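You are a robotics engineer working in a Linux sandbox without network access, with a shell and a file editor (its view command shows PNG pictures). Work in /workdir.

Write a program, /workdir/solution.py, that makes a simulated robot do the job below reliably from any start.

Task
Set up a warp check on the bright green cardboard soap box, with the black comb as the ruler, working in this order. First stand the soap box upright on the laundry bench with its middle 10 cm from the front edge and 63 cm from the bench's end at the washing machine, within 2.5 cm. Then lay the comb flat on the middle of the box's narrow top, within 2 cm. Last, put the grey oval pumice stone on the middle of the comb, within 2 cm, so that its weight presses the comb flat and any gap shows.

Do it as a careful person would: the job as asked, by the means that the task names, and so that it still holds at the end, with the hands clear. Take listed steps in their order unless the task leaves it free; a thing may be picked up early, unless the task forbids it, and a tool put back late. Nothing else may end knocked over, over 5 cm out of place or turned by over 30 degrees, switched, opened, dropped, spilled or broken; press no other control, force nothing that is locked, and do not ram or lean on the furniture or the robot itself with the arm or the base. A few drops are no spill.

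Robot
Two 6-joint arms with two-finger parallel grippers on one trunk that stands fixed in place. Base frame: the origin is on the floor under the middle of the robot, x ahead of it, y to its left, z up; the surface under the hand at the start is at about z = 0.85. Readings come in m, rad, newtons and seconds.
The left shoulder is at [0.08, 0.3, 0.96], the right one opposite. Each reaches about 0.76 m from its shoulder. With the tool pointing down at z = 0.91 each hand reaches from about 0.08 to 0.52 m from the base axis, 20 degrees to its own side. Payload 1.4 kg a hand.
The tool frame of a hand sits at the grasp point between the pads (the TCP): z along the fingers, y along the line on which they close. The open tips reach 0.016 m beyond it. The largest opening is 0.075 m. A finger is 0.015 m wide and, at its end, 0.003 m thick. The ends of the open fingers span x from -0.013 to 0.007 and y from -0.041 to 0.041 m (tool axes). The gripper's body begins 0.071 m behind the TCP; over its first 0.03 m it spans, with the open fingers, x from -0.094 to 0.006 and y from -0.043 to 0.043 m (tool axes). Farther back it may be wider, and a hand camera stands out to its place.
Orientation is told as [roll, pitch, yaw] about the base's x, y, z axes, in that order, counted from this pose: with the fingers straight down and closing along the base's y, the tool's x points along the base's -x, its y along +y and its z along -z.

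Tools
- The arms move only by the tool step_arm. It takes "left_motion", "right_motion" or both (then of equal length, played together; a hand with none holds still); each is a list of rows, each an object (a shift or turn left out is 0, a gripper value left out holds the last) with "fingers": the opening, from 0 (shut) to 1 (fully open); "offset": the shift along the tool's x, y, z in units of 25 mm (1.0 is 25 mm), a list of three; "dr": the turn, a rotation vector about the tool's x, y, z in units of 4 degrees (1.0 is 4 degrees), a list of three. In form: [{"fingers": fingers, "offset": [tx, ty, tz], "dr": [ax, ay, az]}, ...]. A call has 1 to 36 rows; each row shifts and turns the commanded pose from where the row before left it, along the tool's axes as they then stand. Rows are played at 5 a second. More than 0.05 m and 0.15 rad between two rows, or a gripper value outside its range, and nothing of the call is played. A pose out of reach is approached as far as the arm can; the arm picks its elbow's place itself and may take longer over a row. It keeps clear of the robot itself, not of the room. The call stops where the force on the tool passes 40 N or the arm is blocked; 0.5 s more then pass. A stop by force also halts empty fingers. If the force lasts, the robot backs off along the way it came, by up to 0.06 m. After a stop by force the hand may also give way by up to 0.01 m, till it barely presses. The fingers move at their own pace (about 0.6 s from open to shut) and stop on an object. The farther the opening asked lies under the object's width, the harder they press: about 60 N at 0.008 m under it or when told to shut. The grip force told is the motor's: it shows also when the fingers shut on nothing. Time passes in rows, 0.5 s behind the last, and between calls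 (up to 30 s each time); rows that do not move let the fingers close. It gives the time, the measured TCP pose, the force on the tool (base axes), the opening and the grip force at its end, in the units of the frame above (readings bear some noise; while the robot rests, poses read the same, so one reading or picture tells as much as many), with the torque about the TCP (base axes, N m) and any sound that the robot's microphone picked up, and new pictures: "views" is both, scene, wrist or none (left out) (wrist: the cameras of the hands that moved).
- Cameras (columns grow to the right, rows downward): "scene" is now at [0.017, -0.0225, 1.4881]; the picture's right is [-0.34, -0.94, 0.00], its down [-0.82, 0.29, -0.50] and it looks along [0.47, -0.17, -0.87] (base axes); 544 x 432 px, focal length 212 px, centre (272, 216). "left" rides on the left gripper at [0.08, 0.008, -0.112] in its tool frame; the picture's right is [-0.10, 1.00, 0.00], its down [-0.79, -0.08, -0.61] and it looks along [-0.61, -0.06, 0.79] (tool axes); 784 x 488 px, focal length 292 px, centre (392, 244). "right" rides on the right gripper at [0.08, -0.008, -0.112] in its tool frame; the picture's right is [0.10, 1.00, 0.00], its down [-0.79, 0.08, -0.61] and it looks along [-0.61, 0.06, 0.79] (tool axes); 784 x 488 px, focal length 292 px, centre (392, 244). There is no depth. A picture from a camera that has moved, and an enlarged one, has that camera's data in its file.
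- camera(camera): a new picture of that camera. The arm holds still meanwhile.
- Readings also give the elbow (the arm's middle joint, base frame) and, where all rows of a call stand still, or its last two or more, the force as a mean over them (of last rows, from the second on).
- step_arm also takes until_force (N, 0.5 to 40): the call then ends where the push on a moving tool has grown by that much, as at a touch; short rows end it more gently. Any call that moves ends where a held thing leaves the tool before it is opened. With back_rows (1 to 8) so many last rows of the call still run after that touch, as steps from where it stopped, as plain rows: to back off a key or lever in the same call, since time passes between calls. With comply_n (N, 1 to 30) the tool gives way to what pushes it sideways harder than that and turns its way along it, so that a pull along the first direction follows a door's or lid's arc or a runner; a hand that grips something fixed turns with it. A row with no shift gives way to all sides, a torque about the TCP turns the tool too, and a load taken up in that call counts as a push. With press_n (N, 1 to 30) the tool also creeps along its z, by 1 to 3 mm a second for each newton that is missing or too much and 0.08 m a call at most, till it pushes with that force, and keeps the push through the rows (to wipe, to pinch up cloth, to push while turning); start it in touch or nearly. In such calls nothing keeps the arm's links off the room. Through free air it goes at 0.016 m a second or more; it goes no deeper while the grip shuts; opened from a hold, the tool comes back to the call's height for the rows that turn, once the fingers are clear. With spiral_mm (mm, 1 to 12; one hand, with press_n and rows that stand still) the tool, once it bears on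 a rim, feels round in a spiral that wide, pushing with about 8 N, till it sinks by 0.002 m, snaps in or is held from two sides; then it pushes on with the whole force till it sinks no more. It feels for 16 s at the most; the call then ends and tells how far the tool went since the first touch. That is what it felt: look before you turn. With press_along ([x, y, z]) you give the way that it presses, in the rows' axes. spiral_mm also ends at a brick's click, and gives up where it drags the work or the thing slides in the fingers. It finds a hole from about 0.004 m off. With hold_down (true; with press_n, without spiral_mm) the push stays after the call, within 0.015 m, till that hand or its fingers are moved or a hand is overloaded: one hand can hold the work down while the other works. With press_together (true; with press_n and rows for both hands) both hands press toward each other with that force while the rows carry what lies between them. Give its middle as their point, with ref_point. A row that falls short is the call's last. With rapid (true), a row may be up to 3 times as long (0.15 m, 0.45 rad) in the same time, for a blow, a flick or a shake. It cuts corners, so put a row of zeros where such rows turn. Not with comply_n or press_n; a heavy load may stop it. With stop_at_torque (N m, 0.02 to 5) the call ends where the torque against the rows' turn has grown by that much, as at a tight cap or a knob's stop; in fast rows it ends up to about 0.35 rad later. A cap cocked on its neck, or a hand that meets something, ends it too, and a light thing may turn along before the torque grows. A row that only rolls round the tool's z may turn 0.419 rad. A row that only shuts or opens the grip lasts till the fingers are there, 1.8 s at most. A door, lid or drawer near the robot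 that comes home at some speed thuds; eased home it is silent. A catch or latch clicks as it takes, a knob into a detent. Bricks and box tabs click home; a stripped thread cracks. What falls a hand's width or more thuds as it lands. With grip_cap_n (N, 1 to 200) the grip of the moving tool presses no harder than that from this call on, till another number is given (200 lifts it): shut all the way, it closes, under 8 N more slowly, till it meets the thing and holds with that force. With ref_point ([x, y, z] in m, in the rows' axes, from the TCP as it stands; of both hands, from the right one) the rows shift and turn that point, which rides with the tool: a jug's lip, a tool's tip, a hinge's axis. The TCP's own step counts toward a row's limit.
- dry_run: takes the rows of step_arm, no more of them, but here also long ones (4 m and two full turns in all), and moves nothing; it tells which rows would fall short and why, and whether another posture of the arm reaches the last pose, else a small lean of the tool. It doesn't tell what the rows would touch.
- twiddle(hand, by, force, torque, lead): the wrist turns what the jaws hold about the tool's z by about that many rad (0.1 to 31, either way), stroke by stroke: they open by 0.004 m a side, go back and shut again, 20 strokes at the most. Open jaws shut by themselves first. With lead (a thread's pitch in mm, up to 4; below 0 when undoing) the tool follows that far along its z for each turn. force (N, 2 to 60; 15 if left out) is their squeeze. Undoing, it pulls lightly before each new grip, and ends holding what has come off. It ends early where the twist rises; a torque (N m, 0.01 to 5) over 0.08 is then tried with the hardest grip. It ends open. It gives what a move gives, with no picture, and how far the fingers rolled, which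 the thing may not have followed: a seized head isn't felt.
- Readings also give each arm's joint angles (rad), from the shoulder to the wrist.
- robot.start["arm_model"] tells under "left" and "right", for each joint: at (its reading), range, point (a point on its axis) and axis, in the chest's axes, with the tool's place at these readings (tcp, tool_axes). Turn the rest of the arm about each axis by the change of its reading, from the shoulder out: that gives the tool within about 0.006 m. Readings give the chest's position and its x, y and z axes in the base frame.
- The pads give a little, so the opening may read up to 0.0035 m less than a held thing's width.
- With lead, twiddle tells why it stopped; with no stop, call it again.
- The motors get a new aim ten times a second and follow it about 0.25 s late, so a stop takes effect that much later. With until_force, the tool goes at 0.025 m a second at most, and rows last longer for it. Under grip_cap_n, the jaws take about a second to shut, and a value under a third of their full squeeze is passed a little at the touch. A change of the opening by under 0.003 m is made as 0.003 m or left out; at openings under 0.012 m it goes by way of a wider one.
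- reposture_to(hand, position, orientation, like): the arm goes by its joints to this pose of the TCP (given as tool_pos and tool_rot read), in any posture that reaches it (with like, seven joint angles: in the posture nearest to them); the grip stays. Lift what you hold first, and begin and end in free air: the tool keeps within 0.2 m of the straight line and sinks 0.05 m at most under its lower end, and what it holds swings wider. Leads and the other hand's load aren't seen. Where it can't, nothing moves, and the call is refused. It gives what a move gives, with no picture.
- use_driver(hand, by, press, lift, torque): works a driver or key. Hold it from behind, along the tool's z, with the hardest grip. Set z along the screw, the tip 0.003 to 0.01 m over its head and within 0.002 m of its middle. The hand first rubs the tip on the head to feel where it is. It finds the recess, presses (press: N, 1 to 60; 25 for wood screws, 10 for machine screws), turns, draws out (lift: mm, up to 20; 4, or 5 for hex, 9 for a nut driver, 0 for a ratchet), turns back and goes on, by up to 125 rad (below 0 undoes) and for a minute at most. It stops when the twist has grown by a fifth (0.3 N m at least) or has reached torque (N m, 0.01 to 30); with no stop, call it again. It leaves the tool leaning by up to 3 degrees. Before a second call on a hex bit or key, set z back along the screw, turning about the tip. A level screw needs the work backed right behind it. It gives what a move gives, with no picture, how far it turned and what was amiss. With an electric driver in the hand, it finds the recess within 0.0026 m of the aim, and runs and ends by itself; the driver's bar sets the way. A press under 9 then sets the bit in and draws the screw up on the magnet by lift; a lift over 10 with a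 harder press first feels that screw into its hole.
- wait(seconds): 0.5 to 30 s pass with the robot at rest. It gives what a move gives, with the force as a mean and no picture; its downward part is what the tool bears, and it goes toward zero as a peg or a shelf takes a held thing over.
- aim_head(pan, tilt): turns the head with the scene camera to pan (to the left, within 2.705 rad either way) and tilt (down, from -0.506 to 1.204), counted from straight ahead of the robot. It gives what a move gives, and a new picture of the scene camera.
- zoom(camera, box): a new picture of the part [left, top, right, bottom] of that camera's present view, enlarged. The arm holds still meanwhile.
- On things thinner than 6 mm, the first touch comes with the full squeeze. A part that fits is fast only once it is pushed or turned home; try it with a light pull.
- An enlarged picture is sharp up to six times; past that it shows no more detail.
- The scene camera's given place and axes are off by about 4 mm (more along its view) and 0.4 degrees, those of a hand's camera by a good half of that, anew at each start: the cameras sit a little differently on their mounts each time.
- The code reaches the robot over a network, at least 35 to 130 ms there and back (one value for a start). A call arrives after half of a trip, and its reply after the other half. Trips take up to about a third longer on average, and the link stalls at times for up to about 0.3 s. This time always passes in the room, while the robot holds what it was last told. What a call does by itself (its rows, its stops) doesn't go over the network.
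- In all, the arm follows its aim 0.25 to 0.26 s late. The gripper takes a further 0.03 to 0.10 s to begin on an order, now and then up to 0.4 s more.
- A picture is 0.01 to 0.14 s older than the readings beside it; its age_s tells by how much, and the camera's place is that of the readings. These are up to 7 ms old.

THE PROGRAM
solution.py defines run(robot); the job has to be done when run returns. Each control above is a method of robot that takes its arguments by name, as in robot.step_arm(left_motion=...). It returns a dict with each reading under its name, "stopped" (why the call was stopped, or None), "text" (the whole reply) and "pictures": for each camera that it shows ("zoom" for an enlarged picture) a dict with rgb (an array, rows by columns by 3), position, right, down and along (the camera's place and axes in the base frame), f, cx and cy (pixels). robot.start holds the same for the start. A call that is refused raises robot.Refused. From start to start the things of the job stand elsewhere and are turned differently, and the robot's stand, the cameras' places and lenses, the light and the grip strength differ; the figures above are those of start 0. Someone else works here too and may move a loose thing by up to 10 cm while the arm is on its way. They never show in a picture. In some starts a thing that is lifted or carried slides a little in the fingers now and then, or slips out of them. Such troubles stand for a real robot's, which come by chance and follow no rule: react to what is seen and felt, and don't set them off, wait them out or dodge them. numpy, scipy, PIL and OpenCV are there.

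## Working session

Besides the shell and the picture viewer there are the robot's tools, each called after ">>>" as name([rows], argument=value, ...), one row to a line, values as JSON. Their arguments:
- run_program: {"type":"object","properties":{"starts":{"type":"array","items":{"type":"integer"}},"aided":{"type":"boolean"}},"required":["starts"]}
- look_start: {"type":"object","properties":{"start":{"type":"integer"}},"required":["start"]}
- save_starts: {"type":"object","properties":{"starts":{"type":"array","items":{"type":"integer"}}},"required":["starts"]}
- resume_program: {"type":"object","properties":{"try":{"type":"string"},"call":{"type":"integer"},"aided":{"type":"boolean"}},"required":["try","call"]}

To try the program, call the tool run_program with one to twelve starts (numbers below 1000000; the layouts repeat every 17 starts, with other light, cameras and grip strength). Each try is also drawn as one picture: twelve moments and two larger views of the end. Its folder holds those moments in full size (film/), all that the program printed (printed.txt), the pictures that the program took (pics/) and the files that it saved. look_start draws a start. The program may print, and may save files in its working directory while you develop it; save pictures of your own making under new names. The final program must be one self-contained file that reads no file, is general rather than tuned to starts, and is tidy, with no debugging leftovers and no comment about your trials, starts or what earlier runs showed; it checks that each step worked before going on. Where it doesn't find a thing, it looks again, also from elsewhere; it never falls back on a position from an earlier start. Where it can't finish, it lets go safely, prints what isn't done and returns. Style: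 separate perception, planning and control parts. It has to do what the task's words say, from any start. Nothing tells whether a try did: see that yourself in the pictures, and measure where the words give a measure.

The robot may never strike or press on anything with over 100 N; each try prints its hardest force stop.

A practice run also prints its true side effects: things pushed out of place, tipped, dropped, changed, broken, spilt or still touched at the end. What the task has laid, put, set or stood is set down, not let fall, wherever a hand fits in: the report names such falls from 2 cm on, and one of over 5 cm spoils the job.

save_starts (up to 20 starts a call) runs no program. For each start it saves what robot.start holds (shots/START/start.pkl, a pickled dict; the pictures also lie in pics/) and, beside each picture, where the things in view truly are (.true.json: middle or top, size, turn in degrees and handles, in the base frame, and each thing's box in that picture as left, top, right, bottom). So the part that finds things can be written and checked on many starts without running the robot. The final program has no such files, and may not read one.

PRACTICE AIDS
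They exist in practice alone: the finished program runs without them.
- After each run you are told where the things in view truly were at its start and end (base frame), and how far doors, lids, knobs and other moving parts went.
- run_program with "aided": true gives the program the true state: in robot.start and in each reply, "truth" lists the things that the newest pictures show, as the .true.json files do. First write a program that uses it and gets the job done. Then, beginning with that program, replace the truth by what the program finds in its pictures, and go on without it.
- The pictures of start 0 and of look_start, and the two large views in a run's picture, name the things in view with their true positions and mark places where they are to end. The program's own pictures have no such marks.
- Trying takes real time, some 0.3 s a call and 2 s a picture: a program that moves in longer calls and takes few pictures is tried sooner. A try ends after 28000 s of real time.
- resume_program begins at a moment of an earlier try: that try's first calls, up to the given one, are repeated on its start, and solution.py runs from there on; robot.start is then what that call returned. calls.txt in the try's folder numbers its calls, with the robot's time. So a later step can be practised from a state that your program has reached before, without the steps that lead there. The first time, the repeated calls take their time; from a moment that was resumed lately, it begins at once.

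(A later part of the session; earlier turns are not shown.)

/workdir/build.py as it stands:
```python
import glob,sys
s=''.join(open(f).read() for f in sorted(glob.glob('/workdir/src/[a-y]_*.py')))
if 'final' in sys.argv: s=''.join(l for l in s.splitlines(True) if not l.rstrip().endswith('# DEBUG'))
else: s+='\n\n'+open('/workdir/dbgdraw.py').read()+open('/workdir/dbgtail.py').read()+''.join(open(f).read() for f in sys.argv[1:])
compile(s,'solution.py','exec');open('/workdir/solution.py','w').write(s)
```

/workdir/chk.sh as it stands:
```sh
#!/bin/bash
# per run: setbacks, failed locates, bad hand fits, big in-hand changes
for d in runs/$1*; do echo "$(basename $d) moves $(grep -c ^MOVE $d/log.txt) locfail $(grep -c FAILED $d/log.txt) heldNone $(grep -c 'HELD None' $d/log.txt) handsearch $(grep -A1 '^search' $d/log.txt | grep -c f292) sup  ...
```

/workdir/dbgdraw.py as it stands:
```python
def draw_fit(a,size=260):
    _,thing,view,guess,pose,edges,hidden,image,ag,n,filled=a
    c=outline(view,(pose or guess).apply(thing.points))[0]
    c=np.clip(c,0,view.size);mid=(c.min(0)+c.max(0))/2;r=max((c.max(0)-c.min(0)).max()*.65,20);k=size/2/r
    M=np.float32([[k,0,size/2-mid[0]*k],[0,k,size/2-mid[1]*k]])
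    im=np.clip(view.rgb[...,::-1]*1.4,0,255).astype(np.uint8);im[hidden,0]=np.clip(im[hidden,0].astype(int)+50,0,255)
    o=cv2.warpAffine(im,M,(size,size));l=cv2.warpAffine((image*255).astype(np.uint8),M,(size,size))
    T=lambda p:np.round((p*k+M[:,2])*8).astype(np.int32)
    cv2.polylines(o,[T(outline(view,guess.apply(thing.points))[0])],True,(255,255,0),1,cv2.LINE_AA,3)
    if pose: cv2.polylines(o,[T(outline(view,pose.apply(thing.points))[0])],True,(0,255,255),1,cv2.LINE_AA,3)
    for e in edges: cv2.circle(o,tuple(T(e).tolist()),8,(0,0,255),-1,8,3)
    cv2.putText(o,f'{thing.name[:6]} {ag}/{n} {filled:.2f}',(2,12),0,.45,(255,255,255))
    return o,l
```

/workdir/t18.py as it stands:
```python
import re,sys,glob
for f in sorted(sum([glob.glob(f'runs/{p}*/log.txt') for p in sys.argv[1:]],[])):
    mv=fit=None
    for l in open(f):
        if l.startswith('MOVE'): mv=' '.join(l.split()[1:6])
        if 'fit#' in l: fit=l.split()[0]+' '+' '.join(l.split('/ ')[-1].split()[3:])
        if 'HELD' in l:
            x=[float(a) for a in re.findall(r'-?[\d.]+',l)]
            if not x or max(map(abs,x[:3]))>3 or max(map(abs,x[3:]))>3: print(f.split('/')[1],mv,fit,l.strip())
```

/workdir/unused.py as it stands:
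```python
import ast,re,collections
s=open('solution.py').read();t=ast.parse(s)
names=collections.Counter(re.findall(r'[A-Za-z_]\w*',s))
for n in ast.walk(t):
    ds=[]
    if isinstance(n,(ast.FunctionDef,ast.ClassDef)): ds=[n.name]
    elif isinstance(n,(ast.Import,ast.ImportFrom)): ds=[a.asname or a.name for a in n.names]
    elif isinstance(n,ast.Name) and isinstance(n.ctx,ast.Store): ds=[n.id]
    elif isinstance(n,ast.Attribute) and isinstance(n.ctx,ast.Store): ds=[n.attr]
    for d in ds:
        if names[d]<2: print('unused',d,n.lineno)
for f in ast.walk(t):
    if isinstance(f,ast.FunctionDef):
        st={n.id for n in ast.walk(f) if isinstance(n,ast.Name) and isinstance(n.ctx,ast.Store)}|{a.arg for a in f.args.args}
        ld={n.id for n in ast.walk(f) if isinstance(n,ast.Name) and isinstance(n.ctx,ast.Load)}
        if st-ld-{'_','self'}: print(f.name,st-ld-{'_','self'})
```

```bash
cd /workdir; cat /tmp/b.txt | cut -c1-520; for r in runs/022*; do echo == $r; grep -E "MOVE|PRINT" $r/log.txt | cut -c1-100 | tail -n +4; done; bash chk.sh 022
```

```text
0 1 340
== runs/022_start12
MOVE right pumice stone tilt 22 to [0.4978, -0.195, 0.926] y-0.2 merit 0.0
PRINT Looking again: TEST DROP ('pumice', 0.083).
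MOVE right pumice stone tilt 29 to [0.4978, -0.195, 0.926] y-0.2 merit -2.8
PRINT The warp check is set up.
== runs/022_start16
MOVE right comb tilt 22 to [0.4473, -0.1447, 0.91] y0.1 merit -0.2
MOVE left pumice stone tilt 22 to [0.4215, -0.0045, 0.864] y0.2 merit 0.0
MOVE right pumice stone tilt 22 to [0.4477, -0.1437, 0.926] y0.1 merit 0.0
PRINT Looking again: TEST DROP ('pumice', 0.062).
MOVE right comb tilt 22 to [0.4623, -0.2444, 0.852] y0.2 merit -2.9
MOVE right soap box tilt 22 to [0.4721, -0.3244, 0.879] y0.2 merit -3.4
MOVE right pumice stone tilt 22 to [0.4215, -0.0045, 0.864] y0.2 merit -0.6
MOVE right soap box tilt 22 to [0.449, -0.1444, 0.879] y0.2 merit 0.0
MOVE right comb tilt 22 to [0.447, -0.1449, 0.91] y-0.6 merit -0.2
MOVE right pumice stone tilt 22 to [0.4475, -0.144, 0.926] y-0.8 merit -0.2
PRINT The warp check is set up.
== runs/022_start3
MOVE right comb tilt 22 to [0.4486, -0.146, 0.91] y0.1 merit 0.0
MOVE left pumice stone tilt 22 to [0.423, -0.005, 0.864] y-0.0 merit 0.0
MOVE right pumice stone tilt 22 to [0.447, -0.1461, 0.926] y-0.4 merit 0.0
PRINT Looking again: TEST DROP ('pumice', 0.076).
MOVE right pumice stone tilt 15 to [0.4471, -0.1461, 0.926] y-0.4 merit -0.8
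PRINT The warp check is set up.
== runs/022_start5
MOVE right comb tilt 22 to [0.4488, -0.1447, 0.91] y0.1 merit 0.0
MOVE left pumice stone tilt 22 to [0.421, -0.004, 0.864] y-0.0 merit 0.0
MOVE right pumice stone tilt 22 to [0.4473, -0.1445, 0.926] y-0.5 merit 0.0
PRINT Looking again: TEST DROP ('pumice', 0.08).
MOVE right pumice stone tilt 29 to [0.4473, -0.1444, 0.926] y-0.4 merit -2.5
PRINT The warp check is set up.
022_start12 moves 5 locfail 0 heldNone 0 handsearch 0 sup 0.92 0.99  rel 1.3 1.3 0.7 2.3 
022_start16 moves 11 locfail 0 heldNone 0 handsearch 1 sup 0.91 0.92 1.0  rel 0.1 0.6 0.2 -0.5 -0.4 0.4 0.2 1.0 1.0 
022_start3 moves 6 locfail 0 heldNone 0 handsearch 1 sup 0.94 0.96  rel 0.1 0.1 0.8 1.2 
022_start5 moves 6 locfail 0 heldNone 0 handsearch 1 sup 0.98 1.0  rel 3.2 1.8 3.9 3.5 
022_start3 left pumice stone tilt 22 fit#44 85/86 0.83 L0.98 HELD 1.9 0.0 3.2 / 0.0 -0.0 -0.0
```

```bash
cd /workdir && python3 build.py final && python3 unused.py; awk 'length>100' solution.py | wc -l; grep -n -i "trace\|debug\|open(\|start [0-9]\|TEST" solution.py; cp solution.py final_v3.py && rm -rf src_v8 && cp -r src src_v8 && diff final_v2.py final_v3.py
```

```text
unused __matmul__ 50
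0
1005a1006,1010
>         # Things that room was made for. They are moved before the stack is built up again.
>         self.hemmed_in = set()
> 
>     def note_success(self, move):
>         self.hemmed_in.discard(move.thing)
1061,1065c1066,1070
<     @staticmethod
<     def free_spots(world, thing):
<         """Poses on the bare bench, off the box's mark, where a hand can get round the thing."""
<         others = [*world.blocks(thing), *world.clutter,
<                   (world.goal(BOX), np.array([COMB.size[0], 0.1, 0.09]))]
---
>     def free_spots(self, world, thing):
>         """Poses on the bare bench, off the box's mark and well away from what is hemmed in."""
>         others = [(pose, other.size + (0.08 if other in self.hemmed_in else 0))
>                   for other, pose in world.poses.items() if other is not thing]
>         others += [*world.clutter, (world.goal(BOX), np.array([COMB.size[0], 0.1, 0.09]))]
1109c1114,1115
<         if clearance(goal.apply(THING_SKIN[thing]), [(world.poses[other], other.size)]) < 0.025:
---
>         gap = clearance(goal.apply(THING_SKIN[thing]), [(world.poses[other], other.size)])
>         if gap < 0.025 or other in self.hemmed_in:
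1115a1122
>         self.hemmed_in.add(thing)
1649a1657
>             planner.note_success(move)
```

>>> run_program(starts=[100,101,102,103,104,105,106,107,108,109,110,111])

```text
start 100: the program ran to its end; ended at 208 s after 110 calls; force stops 0; side effects: none; picture: runs/023_start100/film.png
truly, at the start (base frame, m): soap box middle [0.491, 0.058, 0.879], turned 0.0 degrees; laundry bench top [0.72, 0.045, 0.85], turned -90.0 degrees; comb middle [0.501, -0.178, 0.852], turned 0.0 degrees; pumice stone middle [0.438, 0.38, 0.864], turned 0.0 degrees; cleaning cloth middle [0.487, -0.542, 0.851], its own corners [[0.371, -0.433, 0.851], [0.377, -0.651, 0.851], [0.597, -0.646, 0.851], [0.591, -0.428, 0.851]], 100% lying open; finger ring middle [0.65, 0.19, 0.854], turned -90.0 degrees; bangle middle [0.68, 0.27, 0.854], turned -90.0 degrees; dosing cup middle [0.69, -0.31, 0.899], turned -90.0 degrees; olive soap bar middle [0.67, -0.19, 0.865], turned -96.0 degrees; stain brush middle [0.665, -0.08, 0.867], turned -82.0 degrees; rechargeable battery middle [0.675, 0.094, 0.857], turned -90.0 degrees; capsule bowl middle [0.71, -0.47, 0.876], turned -90.0 degrees; top mending drawer middle [0.571, 0.09, 0.656], slid to 0.0 (shut 0.0, open 0.43); rechargeable battery middle [0.66, 0.014, 0.857], turned -90.0 degrees; top peg drawer middle [0.571, 0.57, 0.656], slid to 0.0 (shut 0.0, open 0.43); left detergent cupboard door middle [0.39, -0.293, 0.456], turned to 0.0 degrees (shut 0.0, open 105.0)
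truly, at the end (base frame, m): soap box middle [0.449, -0.096, 0.879], turned 0.0 degrees; laundry bench top [0.72, 0.045, 0.85], turned -90.0 degrees; comb middle [0.446, -0.097, 0.91], turned 0.0 degrees; pumice stone middle [0.448, -0.098, 0.926], turned 0.0 degrees; cleaning cloth middle [0.487, -0.542, 0.851], its own corners [[0.371, -0.433, 0.851], [0.377, -0.651, 0.851], [0.597, -0.646, 0.851], [0.591, -0.428, 0.851]], 100% lying open
truly, parts that move: top mending drawer slides from 0 (shut) to 430 (open) mm: 0 at the start, 0 to 0 on the way, 0 at the end; top peg drawer slides from 0 (shut) to 430 (open) mm: 0 at the start, 0 to 0 on the way, 0 at the end; left detergent cupboard door turns from 0 (shut) to 105 (open) degrees: 0 at the start, 0 to 0 on the way, 0 at the end; left arm of the reading glasses turns from 0 (shut) to 92 (open) degrees: -0 at the start, -0 to -0 on the way, -0 at the end; right arm of the reading glasses turns from 0 (shut) to 92 (open) degrees: -0 at the start, -0 to -0 on the way, -0 at the end; dosing scale tare button slides from 0 (shut) to 2 (open) mm: -0 at the start, -0 to -0 on the way, -0 at the end; left charger spring contact slides from 0 (shut) to 4 (open) mm: -0 at the start, -0 to -0 on the way, -0 at the end; hand washer crank turns from 0 (shut) to 360 (open) degrees: 0 at the start, 0 to 0 on the way, 0 at the end
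Looking again: the pumice stone is no longer where it was.
The warp check is set up.

start 101: the program ran to its end; ended at 191 s after 101 calls; force stops 0; side effects: none; picture: runs/023_start101/film.png
truly, at the start (base frame, m): soap box middle [0.479, -0.036, 0.879], turned 0.0 degrees; laundry bench top [0.72, -0.005, 0.85], turned -90.0 degrees; comb middle [0.448, -0.34, 0.852], turned 0.0 degrees; pumice stone middle [0.577, 0.22, 0.864], turned 0.0 degrees; olive soap bar middle [0.67, -0.24, 0.865], turned -96.0 degrees; reading glasses middle [0.675, 0.37, 0.858], turned -86.0 degrees; bangle middle [0.68, 0.22, 0.854], turned -90.0 degrees; dosing cup middle [0.69, -0.36, 0.899], turned -90.0 degrees; finger ring middle [0.65, 0.14, 0.854], turned -90.0 degrees; cleaning cloth middle [0.487, -0.592, 0.851], its own corners [[0.371, -0.483, 0.851], [0.377, -0.701, 0.851], [0.597, -0.696, 0.851], [0.591, -0.478, 0.851]], 100% lying open; stain brush middle [0.665, -0.13, 0.867], turned -82.0 degrees; top peg drawer middle [0.571, 0.52, 0.656], slid to 0.0 (shut 0.0, open 0.43); rechargeable battery middle [0.66, -0.036, 0.857], turned -90.0 degrees; rechargeable battery middle [0.675, 0.044, 0.857], turned -90.0 degrees; capsule bowl middle [0.71, -0.52, 0.876], turned -90.0 degrees; top mending drawer middle [0.571, 0.04, 0.656], slid to 0.0 (shut 0.0, open 0.43)
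truly, at the end (base frame, m): soap box middle [0.448, -0.146, 0.879], turned 1.0 degrees; laundry bench top [0.72, -0.005, 0.85], turned -90.0 degrees; comb middle [0.444, -0.147, 0.91], turned 0.0 degrees; pumice stone middle [0.448, -0.149, 0.926], turned -1.0 degrees; cleaning cloth middle [0.487, -0.592, 0.851], its own corners [[0.371, -0.483, 0.851], [0.377, -0.701, 0.851], [0.597, -0.696, 0.851], [0.591, -0.478, 0.851]], 100% lying open
truly, parts that move: top peg drawer slides from 0 (shut) to 430 (open) mm: 0 at the start, 0 to 0 on the way, 0 at the end; top mending drawer slides from 0 (shut) to 430 (open) mm: 0 at the start, 0 to 0 on the way, 0 at the end; ultrasonic start button slides from 0 (shut) to 3 (open) mm: -0 at the start, -0 to -0 on the way, -0 at the end; hand washer crank turns from 0 (shut) to 360 (open) degrees: 0 at the start, 0 to 0 on the way, 0 at the end; left charger spring contact slides from 0 (shut) to 4 (open) mm: -0 at the start, -0 to -0 on the way, -0 at the end; dosing scale tare button slides from 0 (shut) to 2 (open) mm: -0 at the start, -0 to -0 on the way, -0 at the end; left detergent cupboard door turns from 0 (shut) to 105 (open) degrees: 0 at the start, 0 to 0 on the way, 0 at the end; right arm of the reading glasses turns from 0 (shut) to 92 (open) degrees: -0 at the start, -0 to -0 on the way, -0 at the end
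The warp check is set up.

start 102: the program ran to its end; ended at 191 s after 101 calls; force stops 0; side effects: none; picture: runs/023_start102/film.png
truly, at the start (base frame, m): soap box middle [0.544, 0.018, 0.879], turned 0.0 degrees; laundry bench top [0.72, -0.005, 0.85], turned -90.0 degrees; comb middle [0.541, -0.223, 0.852], turned 0.0 degrees; pumice stone middle [0.428, 0.121, 0.864], turned 0.0 degrees; olive soap bar middle [0.67, -0.24, 0.865], turned -96.0 degrees; reading glasses middle [0.675, 0.37, 0.858], turned -86.0 degrees; bangle middle [0.68, 0.22, 0.854], turned -90.0 degrees; dosing cup middle [0.69, -0.36, 0.899], turned -90.0 degrees; cleaning cloth middle [0.487, -0.592, 0.851], its own corners [[0.371, -0.483, 0.851], [0.377, -0.701, 0.851], [0.597, -0.696, 0.851], [0.591, -0.478, 0.851]], 100% lying open; stain brush middle [0.665, -0.13, 0.867], turned -82.0 degrees; top peg drawer middle [0.571, 0.52, 0.656], slid to 0.0 (shut 0.0, open 0.43); rechargeable battery middle [0.66, -0.036, 0.857], turned -90.0 degrees; rechargeable battery middle [0.675, 0.044, 0.857], turned -90.0 degrees; capsule bowl middle [0.71, -0.52, 0.876], turned -90.0 degrees; top mending drawer middle [0.571, 0.04, 0.656], slid to 0.0 (shut 0.0, open 0.43); hand washer crank middle [0.685, 0.6, 0.967], turned to 0.0 degrees (shut 0.0, open 360.0)
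truly, at the end (base frame, m): soap box middle [0.447, -0.147, 0.879], turned 0.0 degrees; laundry bench top [0.72, -0.005, 0.85], turned -90.0 degrees; comb middle [0.445, -0.147, 0.91], turned 0.0 degrees; pumice stone middle [0.448, -0.148, 0.926], turned 0.0 degrees; cleaning cloth middle [0.487, -0.592, 0.851], its own corners [[0.371, -0.483, 0.851], [0.377, -0.701, 0.851], [0.597, -0.696, 0.851], [0.591, -0.478, 0.851]], 100% lying open
truly, parts that move: top peg drawer slides from 0 (shut) to 430 (open) mm: 0 at the start, 0 to 0 on the way, 0 at the end; top mending drawer slides from 0 (shut) to 430 (open) mm: 0 at the start, 0 to 0 on the way, 0 at the end; hand washer crank turns from 0 (shut) to 360 (open) degrees: 0 at the start, 0 to 0 on the way, 0 at the end; right arm of the reading glasses turns from 0 (shut) to 92 (open) degrees: -0 at the start, -0 to -0 on the way, -0 at the end; left arm of the reading glasses turns from 0 (shut) to 92 (open) degrees: -0 at the start, -0 to -0 on the way, -0 at the end; ultrasonic start button slides from 0 (shut) to 3 (open) mm: -0 at the start, -0 to -0 on the way, -0 at the end; dosing scale tare button slides from 0 (shut) to 2 (open) mm: -0 at the start, -0 to -0 on the way, -0 at the end; left charger spring contact slides from 0 (shut) to 4 (open) mm: -0 at the start, -0 to -0 on the way, -0 at the end
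The warp check is set up.

start 103: the program ran to its end; ended at 208 s after 109 calls; force stops 0; side effects: none; picture: runs/023_start103/film.png
truly, at the start (base frame, m): soap box middle [0.487, -0.072, 0.879], turned 0.0 degrees; laundry bench top [0.72, -0.055, 0.85], turned -90.0 degrees; comb middle [0.443, -0.388, 0.852], turned 0.0 degrees; pumice stone middle [0.542, 0.054, 0.864], turned 0.0 degrees; olive soap bar middle [0.67, -0.29, 0.865], turned -96.0 degrees; reading glasses middle [0.675, 0.32, 0.858], turned -86.0 degrees; right arm of the reading glasses middle [0.681, 0.321, 0.865], turned to -0.0 degrees (shut 0.0, open 92.0); left arm of the reading glasses middle [0.681, 0.32, 0.859], turned to -0.0 degrees (shut 0.0, open 92.0); stain brush middle [0.665, -0.18, 0.867], turned -82.0 degrees; bangle middle [0.68, 0.17, 0.854], turned -90.0 degrees; dosing cup middle [0.69, -0.41, 0.899], turned -90.0 degrees; finger ring middle [0.65, 0.09, 0.854], turned -90.0 degrees; top peg drawer middle [0.571, 0.47, 0.656], slid to 0.0 (shut 0.0, open 0.43); rechargeable battery middle [0.66, -0.086, 0.857], turned -90.0 degrees; cleaning cloth middle [0.487, -0.642, 0.851], its own corners [[0.371, -0.533, 0.851], [0.377, -0.751, 0.851], [0.597, -0.746, 0.851], [0.591, -0.528, 0.851]], 100% lying open; ultrasonic start button middle [0.786, 0.286, 0.883], slid to -0.0 (shut 0.0, open 0.003)
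truly, at the end (base frame, m): soap box middle [0.448, -0.196, 0.879], turned 0.0 degrees; laundry bench top [0.72, -0.055, 0.85], turned -90.0 degrees; comb middle [0.445, -0.196, 0.91], turned 0.0 degrees; pumice stone middle [0.448, -0.196, 0.926], turned -1.0 degrees
truly, parts that move: right arm of the reading glasses turns from 0 (shut) to 92 (open) degrees: -0 at the start, -0 to -0 on the way, -0 at the end; left arm of the reading glasses turns from 0 (shut) to 92 (open) degrees: -0 at the start, -0 to -0 on the way, -0 at the end; top peg drawer slides from 0 (shut) to 430 (open) mm: 0 at the start, 0 to 0 on the way, 0 at the end; ultrasonic start button slides from 0 (shut) to 3 (open) mm: -0 at the start, -0 to -0 on the way, -0 at the end; hand washer crank turns from 0 (shut) to 360 (open) degrees: 0 at the start, 0 to 0 on the way, 0 at the end; top mending drawer slides from 0 (shut) to 430 (open) mm: 0 at the start, 0 to 0 on the way, 0 at the end; left charger spring contact slides from 0 (shut) to 4 (open) mm: -0 at the start, -0 to -0 on the way, -0 at the end; right charger spring contact slides from 0 (shut) to 4 (open) mm: -0 at the start, -0 to -0 on the way, -0 at the end
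Looking again: the soap box is no longer where it was.
The warp check is set up.

start 104: the program ran to its end; ended at 189 s after 100 calls; force stops 0; side effects: none; picture: runs/023_start104/film.png
truly, at the start (base frame, m): soap box middle [0.489, -0.04, 0.879], turned 0.0 degrees; laundry bench top [0.67, -0.005, 0.85], turned -90.0 degrees; comb middle [0.457, -0.327, 0.852], turned 0.0 degrees; pumice stone middle [0.409, 0.253, 0.864], turned 0.0 degrees; olive soap bar middle [0.62, -0.24, 0.865], turned -96.0 degrees; dosing cup middle [0.64, -0.36, 0.899], turned -90.0 degrees; stain brush middle [0.615, -0.13, 0.867], turned -82.0 degrees; cleaning cloth middle [0.437, -0.592, 0.851], its own corners [[0.321, -0.483, 0.851], [0.327, -0.701, 0.851], [0.547, -0.696, 0.851], [0.541, -0.478, 0.851]], 100% lying open; reading glasses middle [0.625, 0.37, 0.858], turned -86.0 degrees; bangle middle [0.63, 0.22, 0.854], turned -90.0 degrees; finger ring middle [0.6, 0.14, 0.854], turned -90.0 degrees; rechargeable battery middle [0.61, -0.036, 0.857], turned -90.0 degrees; capsule bowl middle [0.66, -0.52, 0.876], turned -90.0 degrees; top peg drawer middle [0.521, 0.52, 0.656], slid to 0.0 (shut 0.0, open 0.43); top mending drawer middle [0.521, 0.04, 0.656], slid to 0.0 (shut 0.0, open 0.43); rechargeable battery middle [0.625, 0.044, 0.857], turned -90.0 degrees
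truly, at the end (base frame, m): soap box middle [0.399, -0.146, 0.879], turned 0.0 degrees; laundry bench top [0.67, -0.005, 0.85], turned -90.0 degrees; comb middle [0.397, -0.144, 0.91], turned 0.0 degrees; pumice stone middle [0.398, -0.145, 0.926], turned 0.0 degrees; cleaning cloth middle [0.437, -0.592, 0.851], its own corners [[0.321, -0.483, 0.851], [0.327, -0.701, 0.851], [0.547, -0.696, 0.851], [0.541, -0.478, 0.851]], 100% lying open
truly, parts that move: top peg drawer slides from 0 (shut) to 430 (open) mm: 0 at the start, 0 to 0 on the way, 0 at the end; top mending drawer slides from 0 (shut) to 430 (open) mm: 0 at the start, 0 to 0 on the way, 0 at the end; dosing scale tare button slides from 0 (shut) to 2 (open) mm: -0 at the start, -0 to -0 on the way, -0 at the end; ultrasonic start button slides from 0 (shut) to 3 (open) mm: -0 at the start, -0 to -0 on the way, -0 at the end; hand washer crank turns from 0 (shut) to 360 (open) degrees: 0 at the start, 0 to 0 on the way, 0 at the end; left charger spring contact slides from 0 (shut) to 4 (open) mm: -0 at the start, -0 to -0 on the way, -0 at the end; right charger spring contact slides from 0 (shut) to 4 (open) mm: -0 at the start, -0 to -0 on the way, -0 at the end; left detergent cupboard door turns from 0 (shut) to 105 (open) degrees: 0 at the start, 0 to 0 on the way, 0 at the end
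The warp check is set up.

start 105: the program ran to its end; ended at 218 s after 112 calls; force stops 0; side effects: none; picture: runs/023_start105/film.png
truly, at the start (base frame, m): soap box middle [0.506, -0.042, 0.879], turned 0.0 degrees; laundry bench top [0.72, -0.005, 0.85], turned -90.0 degrees; comb middle [0.498, -0.31, 0.852], turned 0.0 degrees; pumice stone middle [0.485, 0.277, 0.864], turned 0.0 degrees; olive soap bar middle [0.67, -0.24, 0.865], turned -96.0 degrees; reading glasses middle [0.675, 0.37, 0.858], turned -86.0 degrees; bangle middle [0.68, 0.22, 0.854], turned -90.0 degrees; dosing cup middle [0.69, -0.36, 0.899], turned -90.0 degrees; finger ring middle [0.65, 0.14, 0.854], turned -90.0 degrees; cleaning cloth middle [0.487, -0.592, 0.851], its own corners [[0.371, -0.483, 0.851], [0.377, -0.701, 0.851], [0.597, -0.696, 0.851], [0.591, -0.478, 0.851]], 100% lying open; stain brush middle [0.665, -0.13, 0.867], turned -82.0 degrees; top peg drawer middle [0.571, 0.52, 0.656], slid to 0.0 (shut 0.0, open 0.43); rechargeable battery middle [0.66, -0.036, 0.857], turned -90.0 degrees; rechargeable battery middle [0.675, 0.044, 0.857], turned -90.0 degrees; capsule bowl middle [0.71, -0.52, 0.876], turned -90.0 degrees; ultrasonic start button middle [0.786, 0.336, 0.883], slid to -0.0 (shut 0.0, open 0.003)
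truly, at the end (base frame, m): soap box middle [0.449, -0.146, 0.879], turned 1.0 degrees; laundry bench top [0.72, -0.005, 0.85], turned -90.0 degrees; comb middle [0.446, -0.145, 0.91], turned 0.0 degrees; pumice stone middle [0.448, -0.145, 0.926], turned 0.0 degrees; cleaning cloth middle [0.487, -0.592, 0.851], its own corners [[0.371, -0.483, 0.851], [0.377, -0.701, 0.851], [0.597, -0.696, 0.851], [0.591, -0.478, 0.851]], 100% lying open
truly, parts that move: top peg drawer slides from 0 (shut) to 430 (open) mm: 0 at the start, 0 to 0 on the way, 0 at the end; ultrasonic start button slides from 0 (shut) to 3 (open) mm: -0 at the start, -0 to -0 on the way, -0 at the end; right arm of the reading glasses turns from 0 (shut) to 92 (open) degrees: -0 at the start, -0 to -0 on the way, -0 at the end; left arm of the reading glasses turns from 0 (shut) to 92 (open) degrees: -0 at the start, -0 to -0 on the way, -0 at the end; hand washer crank turns from 0 (shut) to 360 (open) degrees: 0 at the start, 0 to 0 on the way, 0 at the end; top mending drawer slides from 0 (shut) to 430 (open) mm: 0 at the start, 0 to 0 on the way, 0 at the end; dosing scale tare button slides from 0 (shut) to 2 (open) mm: -0 at the start, -0 to -0 on the way, -0 at the end; left detergent cupboard door turns from 0 (shut) to 105 (open) degrees: 0 at the start, 0 to 0 on the way, 0 at the end
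Looking again: the soap box is no longer where it was.
The warp check is set up.

start 106: the program ran to its end; ended at 187 s after 99 calls; force stops 0; side effects: none; picture: runs/023_start106/film.png
truly, at the start (base frame, m): soap box middle [0.546, -0.056, 0.879], turned 0.0 degrees; laundry bench top [0.72, -0.055, 0.85], turned -90.0 degrees; comb middle [0.423, -0.402, 0.852], turned 0.0 degrees; pumice stone middle [0.512, 0.207, 0.864], turned 0.0 degrees; olive soap bar middle [0.67, -0.29, 0.865], turned -96.0 degrees; reading glasses middle [0.675, 0.32, 0.858], turned -86.0 degrees; right arm of the reading glasses middle [0.681, 0.321, 0.865], turned to -0.0 degrees (shut 0.0, open 92.0); left arm of the reading glasses middle [0.681, 0.32, 0.859], turned to -0.0 degrees (shut 0.0, open 92.0); stain brush middle [0.665, -0.18, 0.867], turned -82.0 degrees; dosing cup middle [0.69, -0.41, 0.899], turned -90.0 degrees; bangle middle [0.68, 0.17, 0.854], turned -90.0 degrees; finger ring middle [0.65, 0.09, 0.854], turned -90.0 degrees; top peg drawer middle [0.571, 0.47, 0.656], slid to 0.0 (shut 0.0, open 0.43); rechargeable battery middle [0.66, -0.086, 0.857], turned -90.0 degrees; cleaning cloth middle [0.487, -0.642, 0.851], its own corners [[0.371, -0.533, 0.851], [0.377, -0.751, 0.851], [0.597, -0.746, 0.851], [0.591, -0.528, 0.851]], 100% lying open; ultrasonic start button middle [0.786, 0.286, 0.883], slid to -0.0 (shut 0.0, open 0.003)
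truly, at the end (base frame, m): soap box middle [0.449, -0.197, 0.879], turned 1.0 degrees; laundry bench top [0.72, -0.055, 0.85], turned -90.0 degrees; comb middle [0.447, -0.196, 0.91], turned 0.0 degrees; pumice stone middle [0.45, -0.197, 0.926], turned 0.0 degrees; cleaning cloth middle [0.487, -0.642, 0.851], its own corners [[0.371, -0.533, 0.851], [0.377, -0.751, 0.851], [0.597, -0.746, 0.851], [0.591, -0.528, 0.851]], 100% lying open
truly, parts that move: right arm of the reading glasses turns from 0 (shut) to 92 (open) degrees: -0 at the start, -0 to -0 on the way, -0 at the end; left arm of the reading glasses turns from 0 (shut) to 92 (open) degrees: -0 at the start, -0 to -0 on the way, -0 at the end; top peg drawer slides from 0 (shut) to 430 (open) mm: 0 at the start, 0 to 0 on the way, 0 at the end; ultrasonic start button slides from 0 (shut) to 3 (open) mm: -0 at the start, -0 to -0 on the way, -0 at the end; hand washer crank turns from 0 (shut) to 360 (open) degrees: 0 at the start, 0 to 0 on the way, 0 at the end; top mending drawer slides from 0 (shut) to 430 (open) mm: 0 at the start, 0 to 0 on the way, 0 at the end; left charger spring contact slides from 0 (shut) to 4 (open) mm: -0 at the start, -0 to -0 on the way, -0 at the end; right charger spring contact slides from 0 (shut) to 4 (open) mm: -0 at the start, -0 to -0 on the way, -0 at the end
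The warp check is set up.

start 107: the program ran to its end; ended at 192 s after 103 calls; force stops 0; side effects: none; picture: runs/023_start107/film.png
truly, at the start (base frame, m): soap box middle [0.473, -0.012, 0.879], turned 0.0 degrees; laundry bench top [0.72, -0.005, 0.85], turned -90.0 degrees; comb middle [0.534, -0.27, 0.852], turned 0.0 degrees; pumice stone middle [0.552, 0.14, 0.864], turned 0.0 degrees; olive soap bar middle [0.67, -0.24, 0.865], turned -96.0 degrees; reading glasses middle [0.675, 0.37, 0.858], turned -86.0 degrees; bangle middle [0.68, 0.22, 0.854], turned -90.0 degrees; dosing cup middle [0.69, -0.36, 0.899], turned -90.0 degrees; finger ring middle [0.65, 0.14, 0.854], turned -90.0 degrees; cleaning cloth middle [0.487, -0.592, 0.851], its own corners [[0.371, -0.483, 0.851], [0.377, -0.701, 0.851], [0.597, -0.696, 0.851], [0.591, -0.478, 0.851]], 100% lying open; stain brush middle [0.665, -0.13, 0.867], turned -82.0 degrees; top peg drawer middle [0.571, 0.52, 0.656], slid to 0.0 (shut 0.0, open 0.43); rechargeable battery middle [0.66, -0.036, 0.857], turned -90.0 degrees; rechargeable battery middle [0.675, 0.044, 0.857], turned -90.0 degrees; capsule bowl middle [0.71, -0.52, 0.876], turned -90.0 degrees; top mending drawer middle [0.571, 0.04, 0.656], slid to 0.0 (shut 0.0, open 0.43)
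truly, at the end (base frame, m): soap box middle [0.449, -0.148, 0.879], turned 0.0 degrees; laundry bench top [0.72, -0.005, 0.85], turned -90.0 degrees; comb middle [0.446, -0.147, 0.91], turned 0.0 degrees; pumice stone middle [0.449, -0.148, 0.926], turned 0.0 degrees; cleaning cloth middle [0.487, -0.592, 0.851], its own corners [[0.371, -0.483, 0.851], [0.377, -0.701, 0.851], [0.597, -0.696, 0.851], [0.591, -0.478, 0.851]], 100% lying open
truly, parts that move: top peg drawer slides from 0 (shut) to 430 (open) mm: 0 at the start, 0 to 0 on the way, 0 at the end; top mending drawer slides from 0 (shut) to 430 (open) mm: 0 at the start, 0 to 0 on the way, 0 at the end; ultrasonic start button slides from 0 (shut) to 3 (open) mm: -0 at the start, -0 to -0 on the way, -0 at the end; hand washer crank turns from 0 (shut) to 360 (open) degrees: 0 at the start, 0 to 0 on the way, 0 at the end; right arm of the reading glasses turns from 0 (shut) to 92 (open) degrees: -0 at the start, -0 to -0 on the way, -0 at the end; left arm of the reading glasses turns from 0 (shut) to 92 (open) degrees: -0 at the start, -0 to -0 on the way, -0 at the end; dosing scale tare button slides from 0 (shut) to 2 (open) mm: -0 at the start, -0 to -0 on the way, -0 at the end; left charger spring contact slides from 0 (shut) to 4 (open) mm: -0 at the start, -0 to -0 on the way, -0 at the end
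The warp check is set up.

start 108: the program ran to its end; ended at 246 s after 127 calls; force stops 0; side effects: none; picture: runs/023_start108/film.png
truly, at the start (base frame, m): soap box middle [0.507, -0.049, 0.879], turned 0.0 degrees; laundry bench top [0.72, -0.005, 0.85], turned -90.0 degrees; comb middle [0.5, -0.407, 0.852], turned 0.0 degrees; pumice stone middle [0.42, 0.214, 0.864], turned 0.0 degrees; olive soap bar middle [0.67, -0.24, 0.865], turned -96.0 degrees; reading glasses middle [0.675, 0.37, 0.858], turned -86.0 degrees; bangle middle [0.68, 0.22, 0.854], turned -90.0 degrees; dosing cup middle [0.69, -0.36, 0.899], turned -90.0 degrees; finger ring middle [0.65, 0.14, 0.854], turned -90.0 degrees; cleaning cloth middle [0.487, -0.592, 0.851], its own corners [[0.371, -0.483, 0.851], [0.377, -0.701, 0.851], [0.597, -0.696, 0.851], [0.591, -0.478, 0.851]], 100% lying open; stain brush middle [0.665, -0.13, 0.867], turned -82.0 degrees; top peg drawer middle [0.571, 0.52, 0.656], slid to 0.0 (shut 0.0, open 0.43); rechargeable battery middle [0.66, -0.036, 0.857], turned -90.0 degrees; rechargeable battery middle [0.675, 0.044, 0.857], turned -90.0 degrees; capsule bowl middle [0.71, -0.52, 0.876], turned -90.0 degrees; top mending drawer middle [0.571, 0.04, 0.656], slid to 0.0 (shut 0.0, open 0.43)
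truly, at the end (base frame, m): soap box middle [0.449, -0.146, 0.879], turned 1.0 degrees; laundry bench top [0.72, -0.005, 0.85], turned -90.0 degrees; comb middle [0.447, -0.145, 0.91], turned 0.0 degrees; pumice stone middle [0.449, -0.146, 0.926], turned 3.0 degrees; cleaning cloth middle [0.487, -0.592, 0.851], its own corners [[0.371, -0.483, 0.851], [0.377, -0.701, 0.851], [0.597, -0.696, 0.851], [0.591, -0.478, 0.851]], 100% lying open
truly, parts that move: top peg drawer slides from 0 (shut) to 430 (open) mm: 0 at the start, 0 to 0 on the way, 0 at the end; top mending drawer slides from 0 (shut) to 430 (open) mm: 0 at the start, 0 to 0 on the way, 0 at the end; ultrasonic start button slides from 0 (shut) to 3 (open) mm: -0 at the start, -0 to -0 on the way, -0 at the end; hand washer crank turns from 0 (shut) to 360 (open) degrees: 0 at the start, 0 to 0 on the way, 0 at the end; right charger spring contact slides from 0 (shut) to 4 (open) mm: -0 at the start, -0 to -0 on the way, -0 at the end; left charger spring contact slides from 0 (shut) to 4 (open) mm: -0 at the start, -0 to -0 on the way, -0 at the end; dosing scale tare button slides from 0 (shut) to 2 (open) mm: -0 at the start, -0 to -0 on the way, -0 at the end; left detergent cupboard door turns from 0 (shut) to 105 (open) degrees: 0 at the start, 0 to 0 on the way, 0 at the end
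Looking again: the comb is no longer where it was.
Looking again: the right arm stopped: stopped in row 8 (right hand): the held thing left the tool; the commanded pose is now the measured one.
The warp check is set up.

start 109: the program ran to its end; ended at 177 s after 89 calls; force stops 0; side effects: none; picture: runs/023_start109/film.png
truly, at the start (base frame, m): soap box middle [0.407, 0.035, 0.879], turned 0.0 degrees; laundry bench top [0.67, 0.045, 0.85], turned -90.0 degrees; comb middle [0.467, -0.254, 0.852], turned 0.0 degrees; pumice stone middle [0.498, 0.352, 0.864], turned 0.0 degrees; finger ring middle [0.6, 0.19, 0.854], turned -90.0 degrees; bangle middle [0.63, 0.27, 0.854], turned -90.0 degrees; dosing cup middle [0.64, -0.31, 0.899], turned -90.0 degrees; cleaning cloth middle [0.437, -0.542, 0.851], its own corners [[0.321, -0.433, 0.851], [0.327, -0.651, 0.851], [0.547, -0.646, 0.851], [0.541, -0.428, 0.851]], 100% lying open; olive soap bar middle [0.62, -0.19, 0.865], turned -96.0 degrees; reading glasses middle [0.625, 0.42, 0.858], turned -86.0 degrees; rechargeable battery middle [0.625, 0.094, 0.857], turned -90.0 degrees; stain brush middle [0.615, -0.08, 0.867], turned -82.0 degrees; capsule bowl middle [0.66, -0.47, 0.876], turned -90.0 degrees; top mending drawer middle [0.521, 0.09, 0.656], slid to 0.0 (shut 0.0, open 0.43); rechargeable battery middle [0.61, 0.014, 0.857], turned -90.0 degrees; top peg drawer middle [0.521, 0.57, 0.656], slid to 0.0 (shut 0.0, open 0.43)
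truly, at the end (base frame, m): soap box middle [0.399, -0.096, 0.879], turned 0.0 degrees; laundry bench top [0.67, 0.045, 0.85], turned -90.0 degrees; comb middle [0.396, -0.096, 0.91], turned 0.0 degrees; pumice stone middle [0.397, -0.097, 0.926], turned -17.0 degrees; cleaning cloth middle [0.437, -0.542, 0.851], its own corners [[0.321, -0.433, 0.851], [0.327, -0.651, 0.851], [0.547, -0.646, 0.851], [0.541, -0.428, 0.851]], 100% lying open
truly, parts that move: top mending drawer slides from 0 (shut) to 430 (open) mm: 0 at the start, 0 to 0 on the way, 0 at the end; top peg drawer slides from 0 (shut) to 430 (open) mm: 0 at the start, 0 to 0 on the way, 0 at the end; ultrasonic start button slides from 0 (shut) to 3 (open) mm: -0 at the start, -0 to -0 on the way, -0 at the end; ultrasonic bath lid turns from 0 (shut) to 105 (open) degrees: -0 at the start, -0 to -0 on the way, -0 at the end; hand washer crank turns from 0 (shut) to 360 (open) degrees: 0 at the start, 0 to 0 on the way, 0 at the end; left charger spring contact slides from 0 (shut) to 4 (open) mm: -0 at the start, -0 to -0 on the way, -0 at the end; right charger spring contact slides from 0 (shut) to 4 (open) mm: -0 at the start, -0 to -0 on the way, -0 at the end; dosing scale tare button slides from 0 (shut) to 2 (open) mm: -0 at the start, -0 to -0 on the way, -0 at the end
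Looking again: the soap box is no longer where it was.
The warp check is set up.

start 110: the program ran to its end; ended at 195 s after 102 calls; force stops 0; side effects: none; picture: runs/023_start110/film.png
truly, at the start (base frame, m): soap box middle [0.523, 0.015, 0.879], turned 0.0 degrees; laundry bench top [0.77, -0.005, 0.85], turned -90.0 degrees; pumice stone middle [0.503, 0.215, 0.864], turned 0.0 degrees; cleaning cloth middle [0.537, -0.592, 0.851], its own corners [[0.421, -0.483, 0.851], [0.427, -0.701, 0.851], [0.647, -0.696, 0.851], [0.641, -0.478, 0.851]], 100% lying open; olive soap bar middle [0.72, -0.24, 0.865], turned -96.0 degrees; reading glasses middle [0.725, 0.37, 0.858], turned -86.0 degrees; bangle middle [0.73, 0.22, 0.854], turned -90.0 degrees; finger ring middle [0.7, 0.14, 0.854], turned -90.0 degrees; dosing cup middle [0.74, -0.36, 0.899], turned -90.0 degrees; stain brush middle [0.715, -0.13, 0.867], turned -82.0 degrees; top peg drawer middle [0.621, 0.52, 0.656], slid to 0.0 (shut 0.0, open 0.43); rechargeable battery middle [0.71, -0.036, 0.857], turned -90.0 degrees; top mending drawer middle [0.621, 0.04, 0.656], slid to 0.0 (shut 0.0, open 0.43); rechargeable battery middle [0.725, 0.044, 0.857], turned -90.0 degrees; capsule bowl middle [0.76, -0.52, 0.876], turned -90.0 degrees; left detergent cupboard door middle [0.44, -0.343, 0.456], turned to 0.0 degrees (shut 0.0, open 105.0)
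truly, at the end (base frame, m): soap box middle [0.499, -0.146, 0.879], turned 0.0 degrees; laundry bench top [0.77, -0.005, 0.85], turned -90.0 degrees; comb middle [0.496, -0.146, 0.91], turned 0.0 degrees; pumice stone middle [0.499, -0.147, 0.926], turned 0.0 degrees
truly, parts that move: top peg drawer slides from 0 (shut) to 430 (open) mm: 0 at the start, 0 to 0 on the way, 0 at the end; top mending drawer slides from 0 (shut) to 430 (open) mm: 0 at the start, 0 to 0 on the way, 0 at the end; left detergent cupboard door turns from 0 (shut) to 105 (open) degrees: 0 at the start, 0 to 0 on the way, 0 at the end; right arm of the reading glasses turns from 0 (shut) to 92 (open) degrees: -0 at the start, -0 to -0 on the way, -0 at the end; left arm of the reading glasses turns from 0 (shut) to 92 (open) degrees: -0 at the start, -0 to -0 on the way, -0 at the end; ultrasonic start button slides from 0 (shut) to 3 (open) mm: -0 at the start, -0 to -0 on the way, -0 at the end; left charger spring contact slides from 0 (shut) to 4 (open) mm: -0 at the start, -0 to -0 on the way, -0 at the end; right charger spring contact slides from 0 (shut) to 4 (open) mm: -0 at the start, -0 to -0 on the way, -0 at the end
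The warp check is set up.

start 111: the program ran to its end; ended at 192 s after 102 calls; force stops 0; side effects: none; picture: runs/023_start111/film.png
truly, at the start (base frame, m): soap box middle [0.467, 0.015, 0.879], turned 0.0 degrees; laundry bench top [0.72, -0.005, 0.85], turned -90.0 degrees; comb middle [0.433, -0.222, 0.852], turned 0.0 degrees; pumice stone middle [0.569, 0.173, 0.864], turned 0.0 degrees; olive soap bar middle [0.67, -0.24, 0.865], turned -96.0 degrees; reading glasses middle [0.675, 0.37, 0.858], turned -86.0 degrees; bangle middle [0.68, 0.22, 0.854], turned -90.0 degrees; dosing cup middle [0.69, -0.36, 0.899], turned -90.0 degrees; finger ring middle [0.65, 0.14, 0.854], turned -90.0 degrees; cleaning cloth middle [0.487, -0.592, 0.851], its own corners [[0.371, -0.483, 0.851], [0.377, -0.701, 0.851], [0.597, -0.696, 0.851], [0.591, -0.478, 0.851]], 100% lying open; stain brush middle [0.665, -0.13, 0.867], turned -82.0 degrees; top peg drawer middle [0.571, 0.52, 0.656], slid to 0.0 (shut 0.0, open 0.43); rechargeable battery middle [0.66, -0.036, 0.857], turned -90.0 degrees; rechargeable battery middle [0.675, 0.044, 0.857], turned -90.0 degrees; capsule bowl middle [0.71, -0.52, 0.876], turned -90.0 degrees; top mending drawer middle [0.571, 0.04, 0.656], slid to 0.0 (shut 0.0, open 0.43)
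truly, at the end (base frame, m): soap box middle [0.449, -0.145, 0.879], turned 1.0 degrees; laundry bench top [0.72, -0.005, 0.85], turned -90.0 degrees; comb middle [0.448, -0.145, 0.91], turned 0.0 degrees; pumice stone middle [0.45, -0.146, 0.926], turned 0.0 degrees; cleaning cloth middle [0.487, -0.592, 0.851], its own corners [[0.371, -0.483, 0.851], [0.377, -0.701, 0.851], [0.597, -0.696, 0.851], [0.591, -0.478, 0.851]], 100% lying open
truly, parts that move: top peg drawer slides from 0 (shut) to 430 (open) mm: 0 at the start, 0 to 0 on the way, 0 at the end; top mending drawer slides from 0 (shut) to 430 (open) mm: 0 at the start, 0 to 0 on the way, 0 at the end; right arm of the reading glasses turns from 0 (shut) to 92 (open) degrees: -0 at the start, -0 to -0 on the way, -0 at the end; left arm of the reading glasses turns from 0 (shut) to 92 (open) degrees: -0 at the start, -0 to -0 on the way, -0 at the end; ultrasonic start button slides from 0 (shut) to 3 (open) mm: -0 at the start, -0 to -0 on the way, -0 at the end; hand washer crank turns from 0 (shut) to 360 (open) degrees: 0 at the start, 0 to 0 on the way, 0 at the end; dosing scale tare button slides from 0 (shut) to 2 (open) mm: -0 at the start, -0 to -0 on the way, -0 at the end; left detergent cupboard door turns from 0 (shut) to 105 (open) degrees: 0 at the start, 0 to 0 on the way, 0 at the end
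The warp check is set up.
```

```bash
cd /workdir && cmp solution.py final_v3.py && echo same && python -m py_compile solution.py && wc -l solution.py && ls runs | tail -15 && ls runs/023_start108 && cat runs/023_start108/printed.txt
```

```text
same
1681 solution.py
022_start16
022_start3
022_start5
023_start100
023_start101
023_start102
023_start103
023_start104
023_start105
023_start106
023_start107
023_start108
023_start109
023_start110
023_start111
calls.txt
film
film.png
pics
printed.txt
solution.py
Looking again: the comb is no longer where it was.
Looking again: the right arm stopped: stopped in row 8 (right hand): the held thing left the tool; the commanded pose is now the measured one.
The warp check is set up.
```

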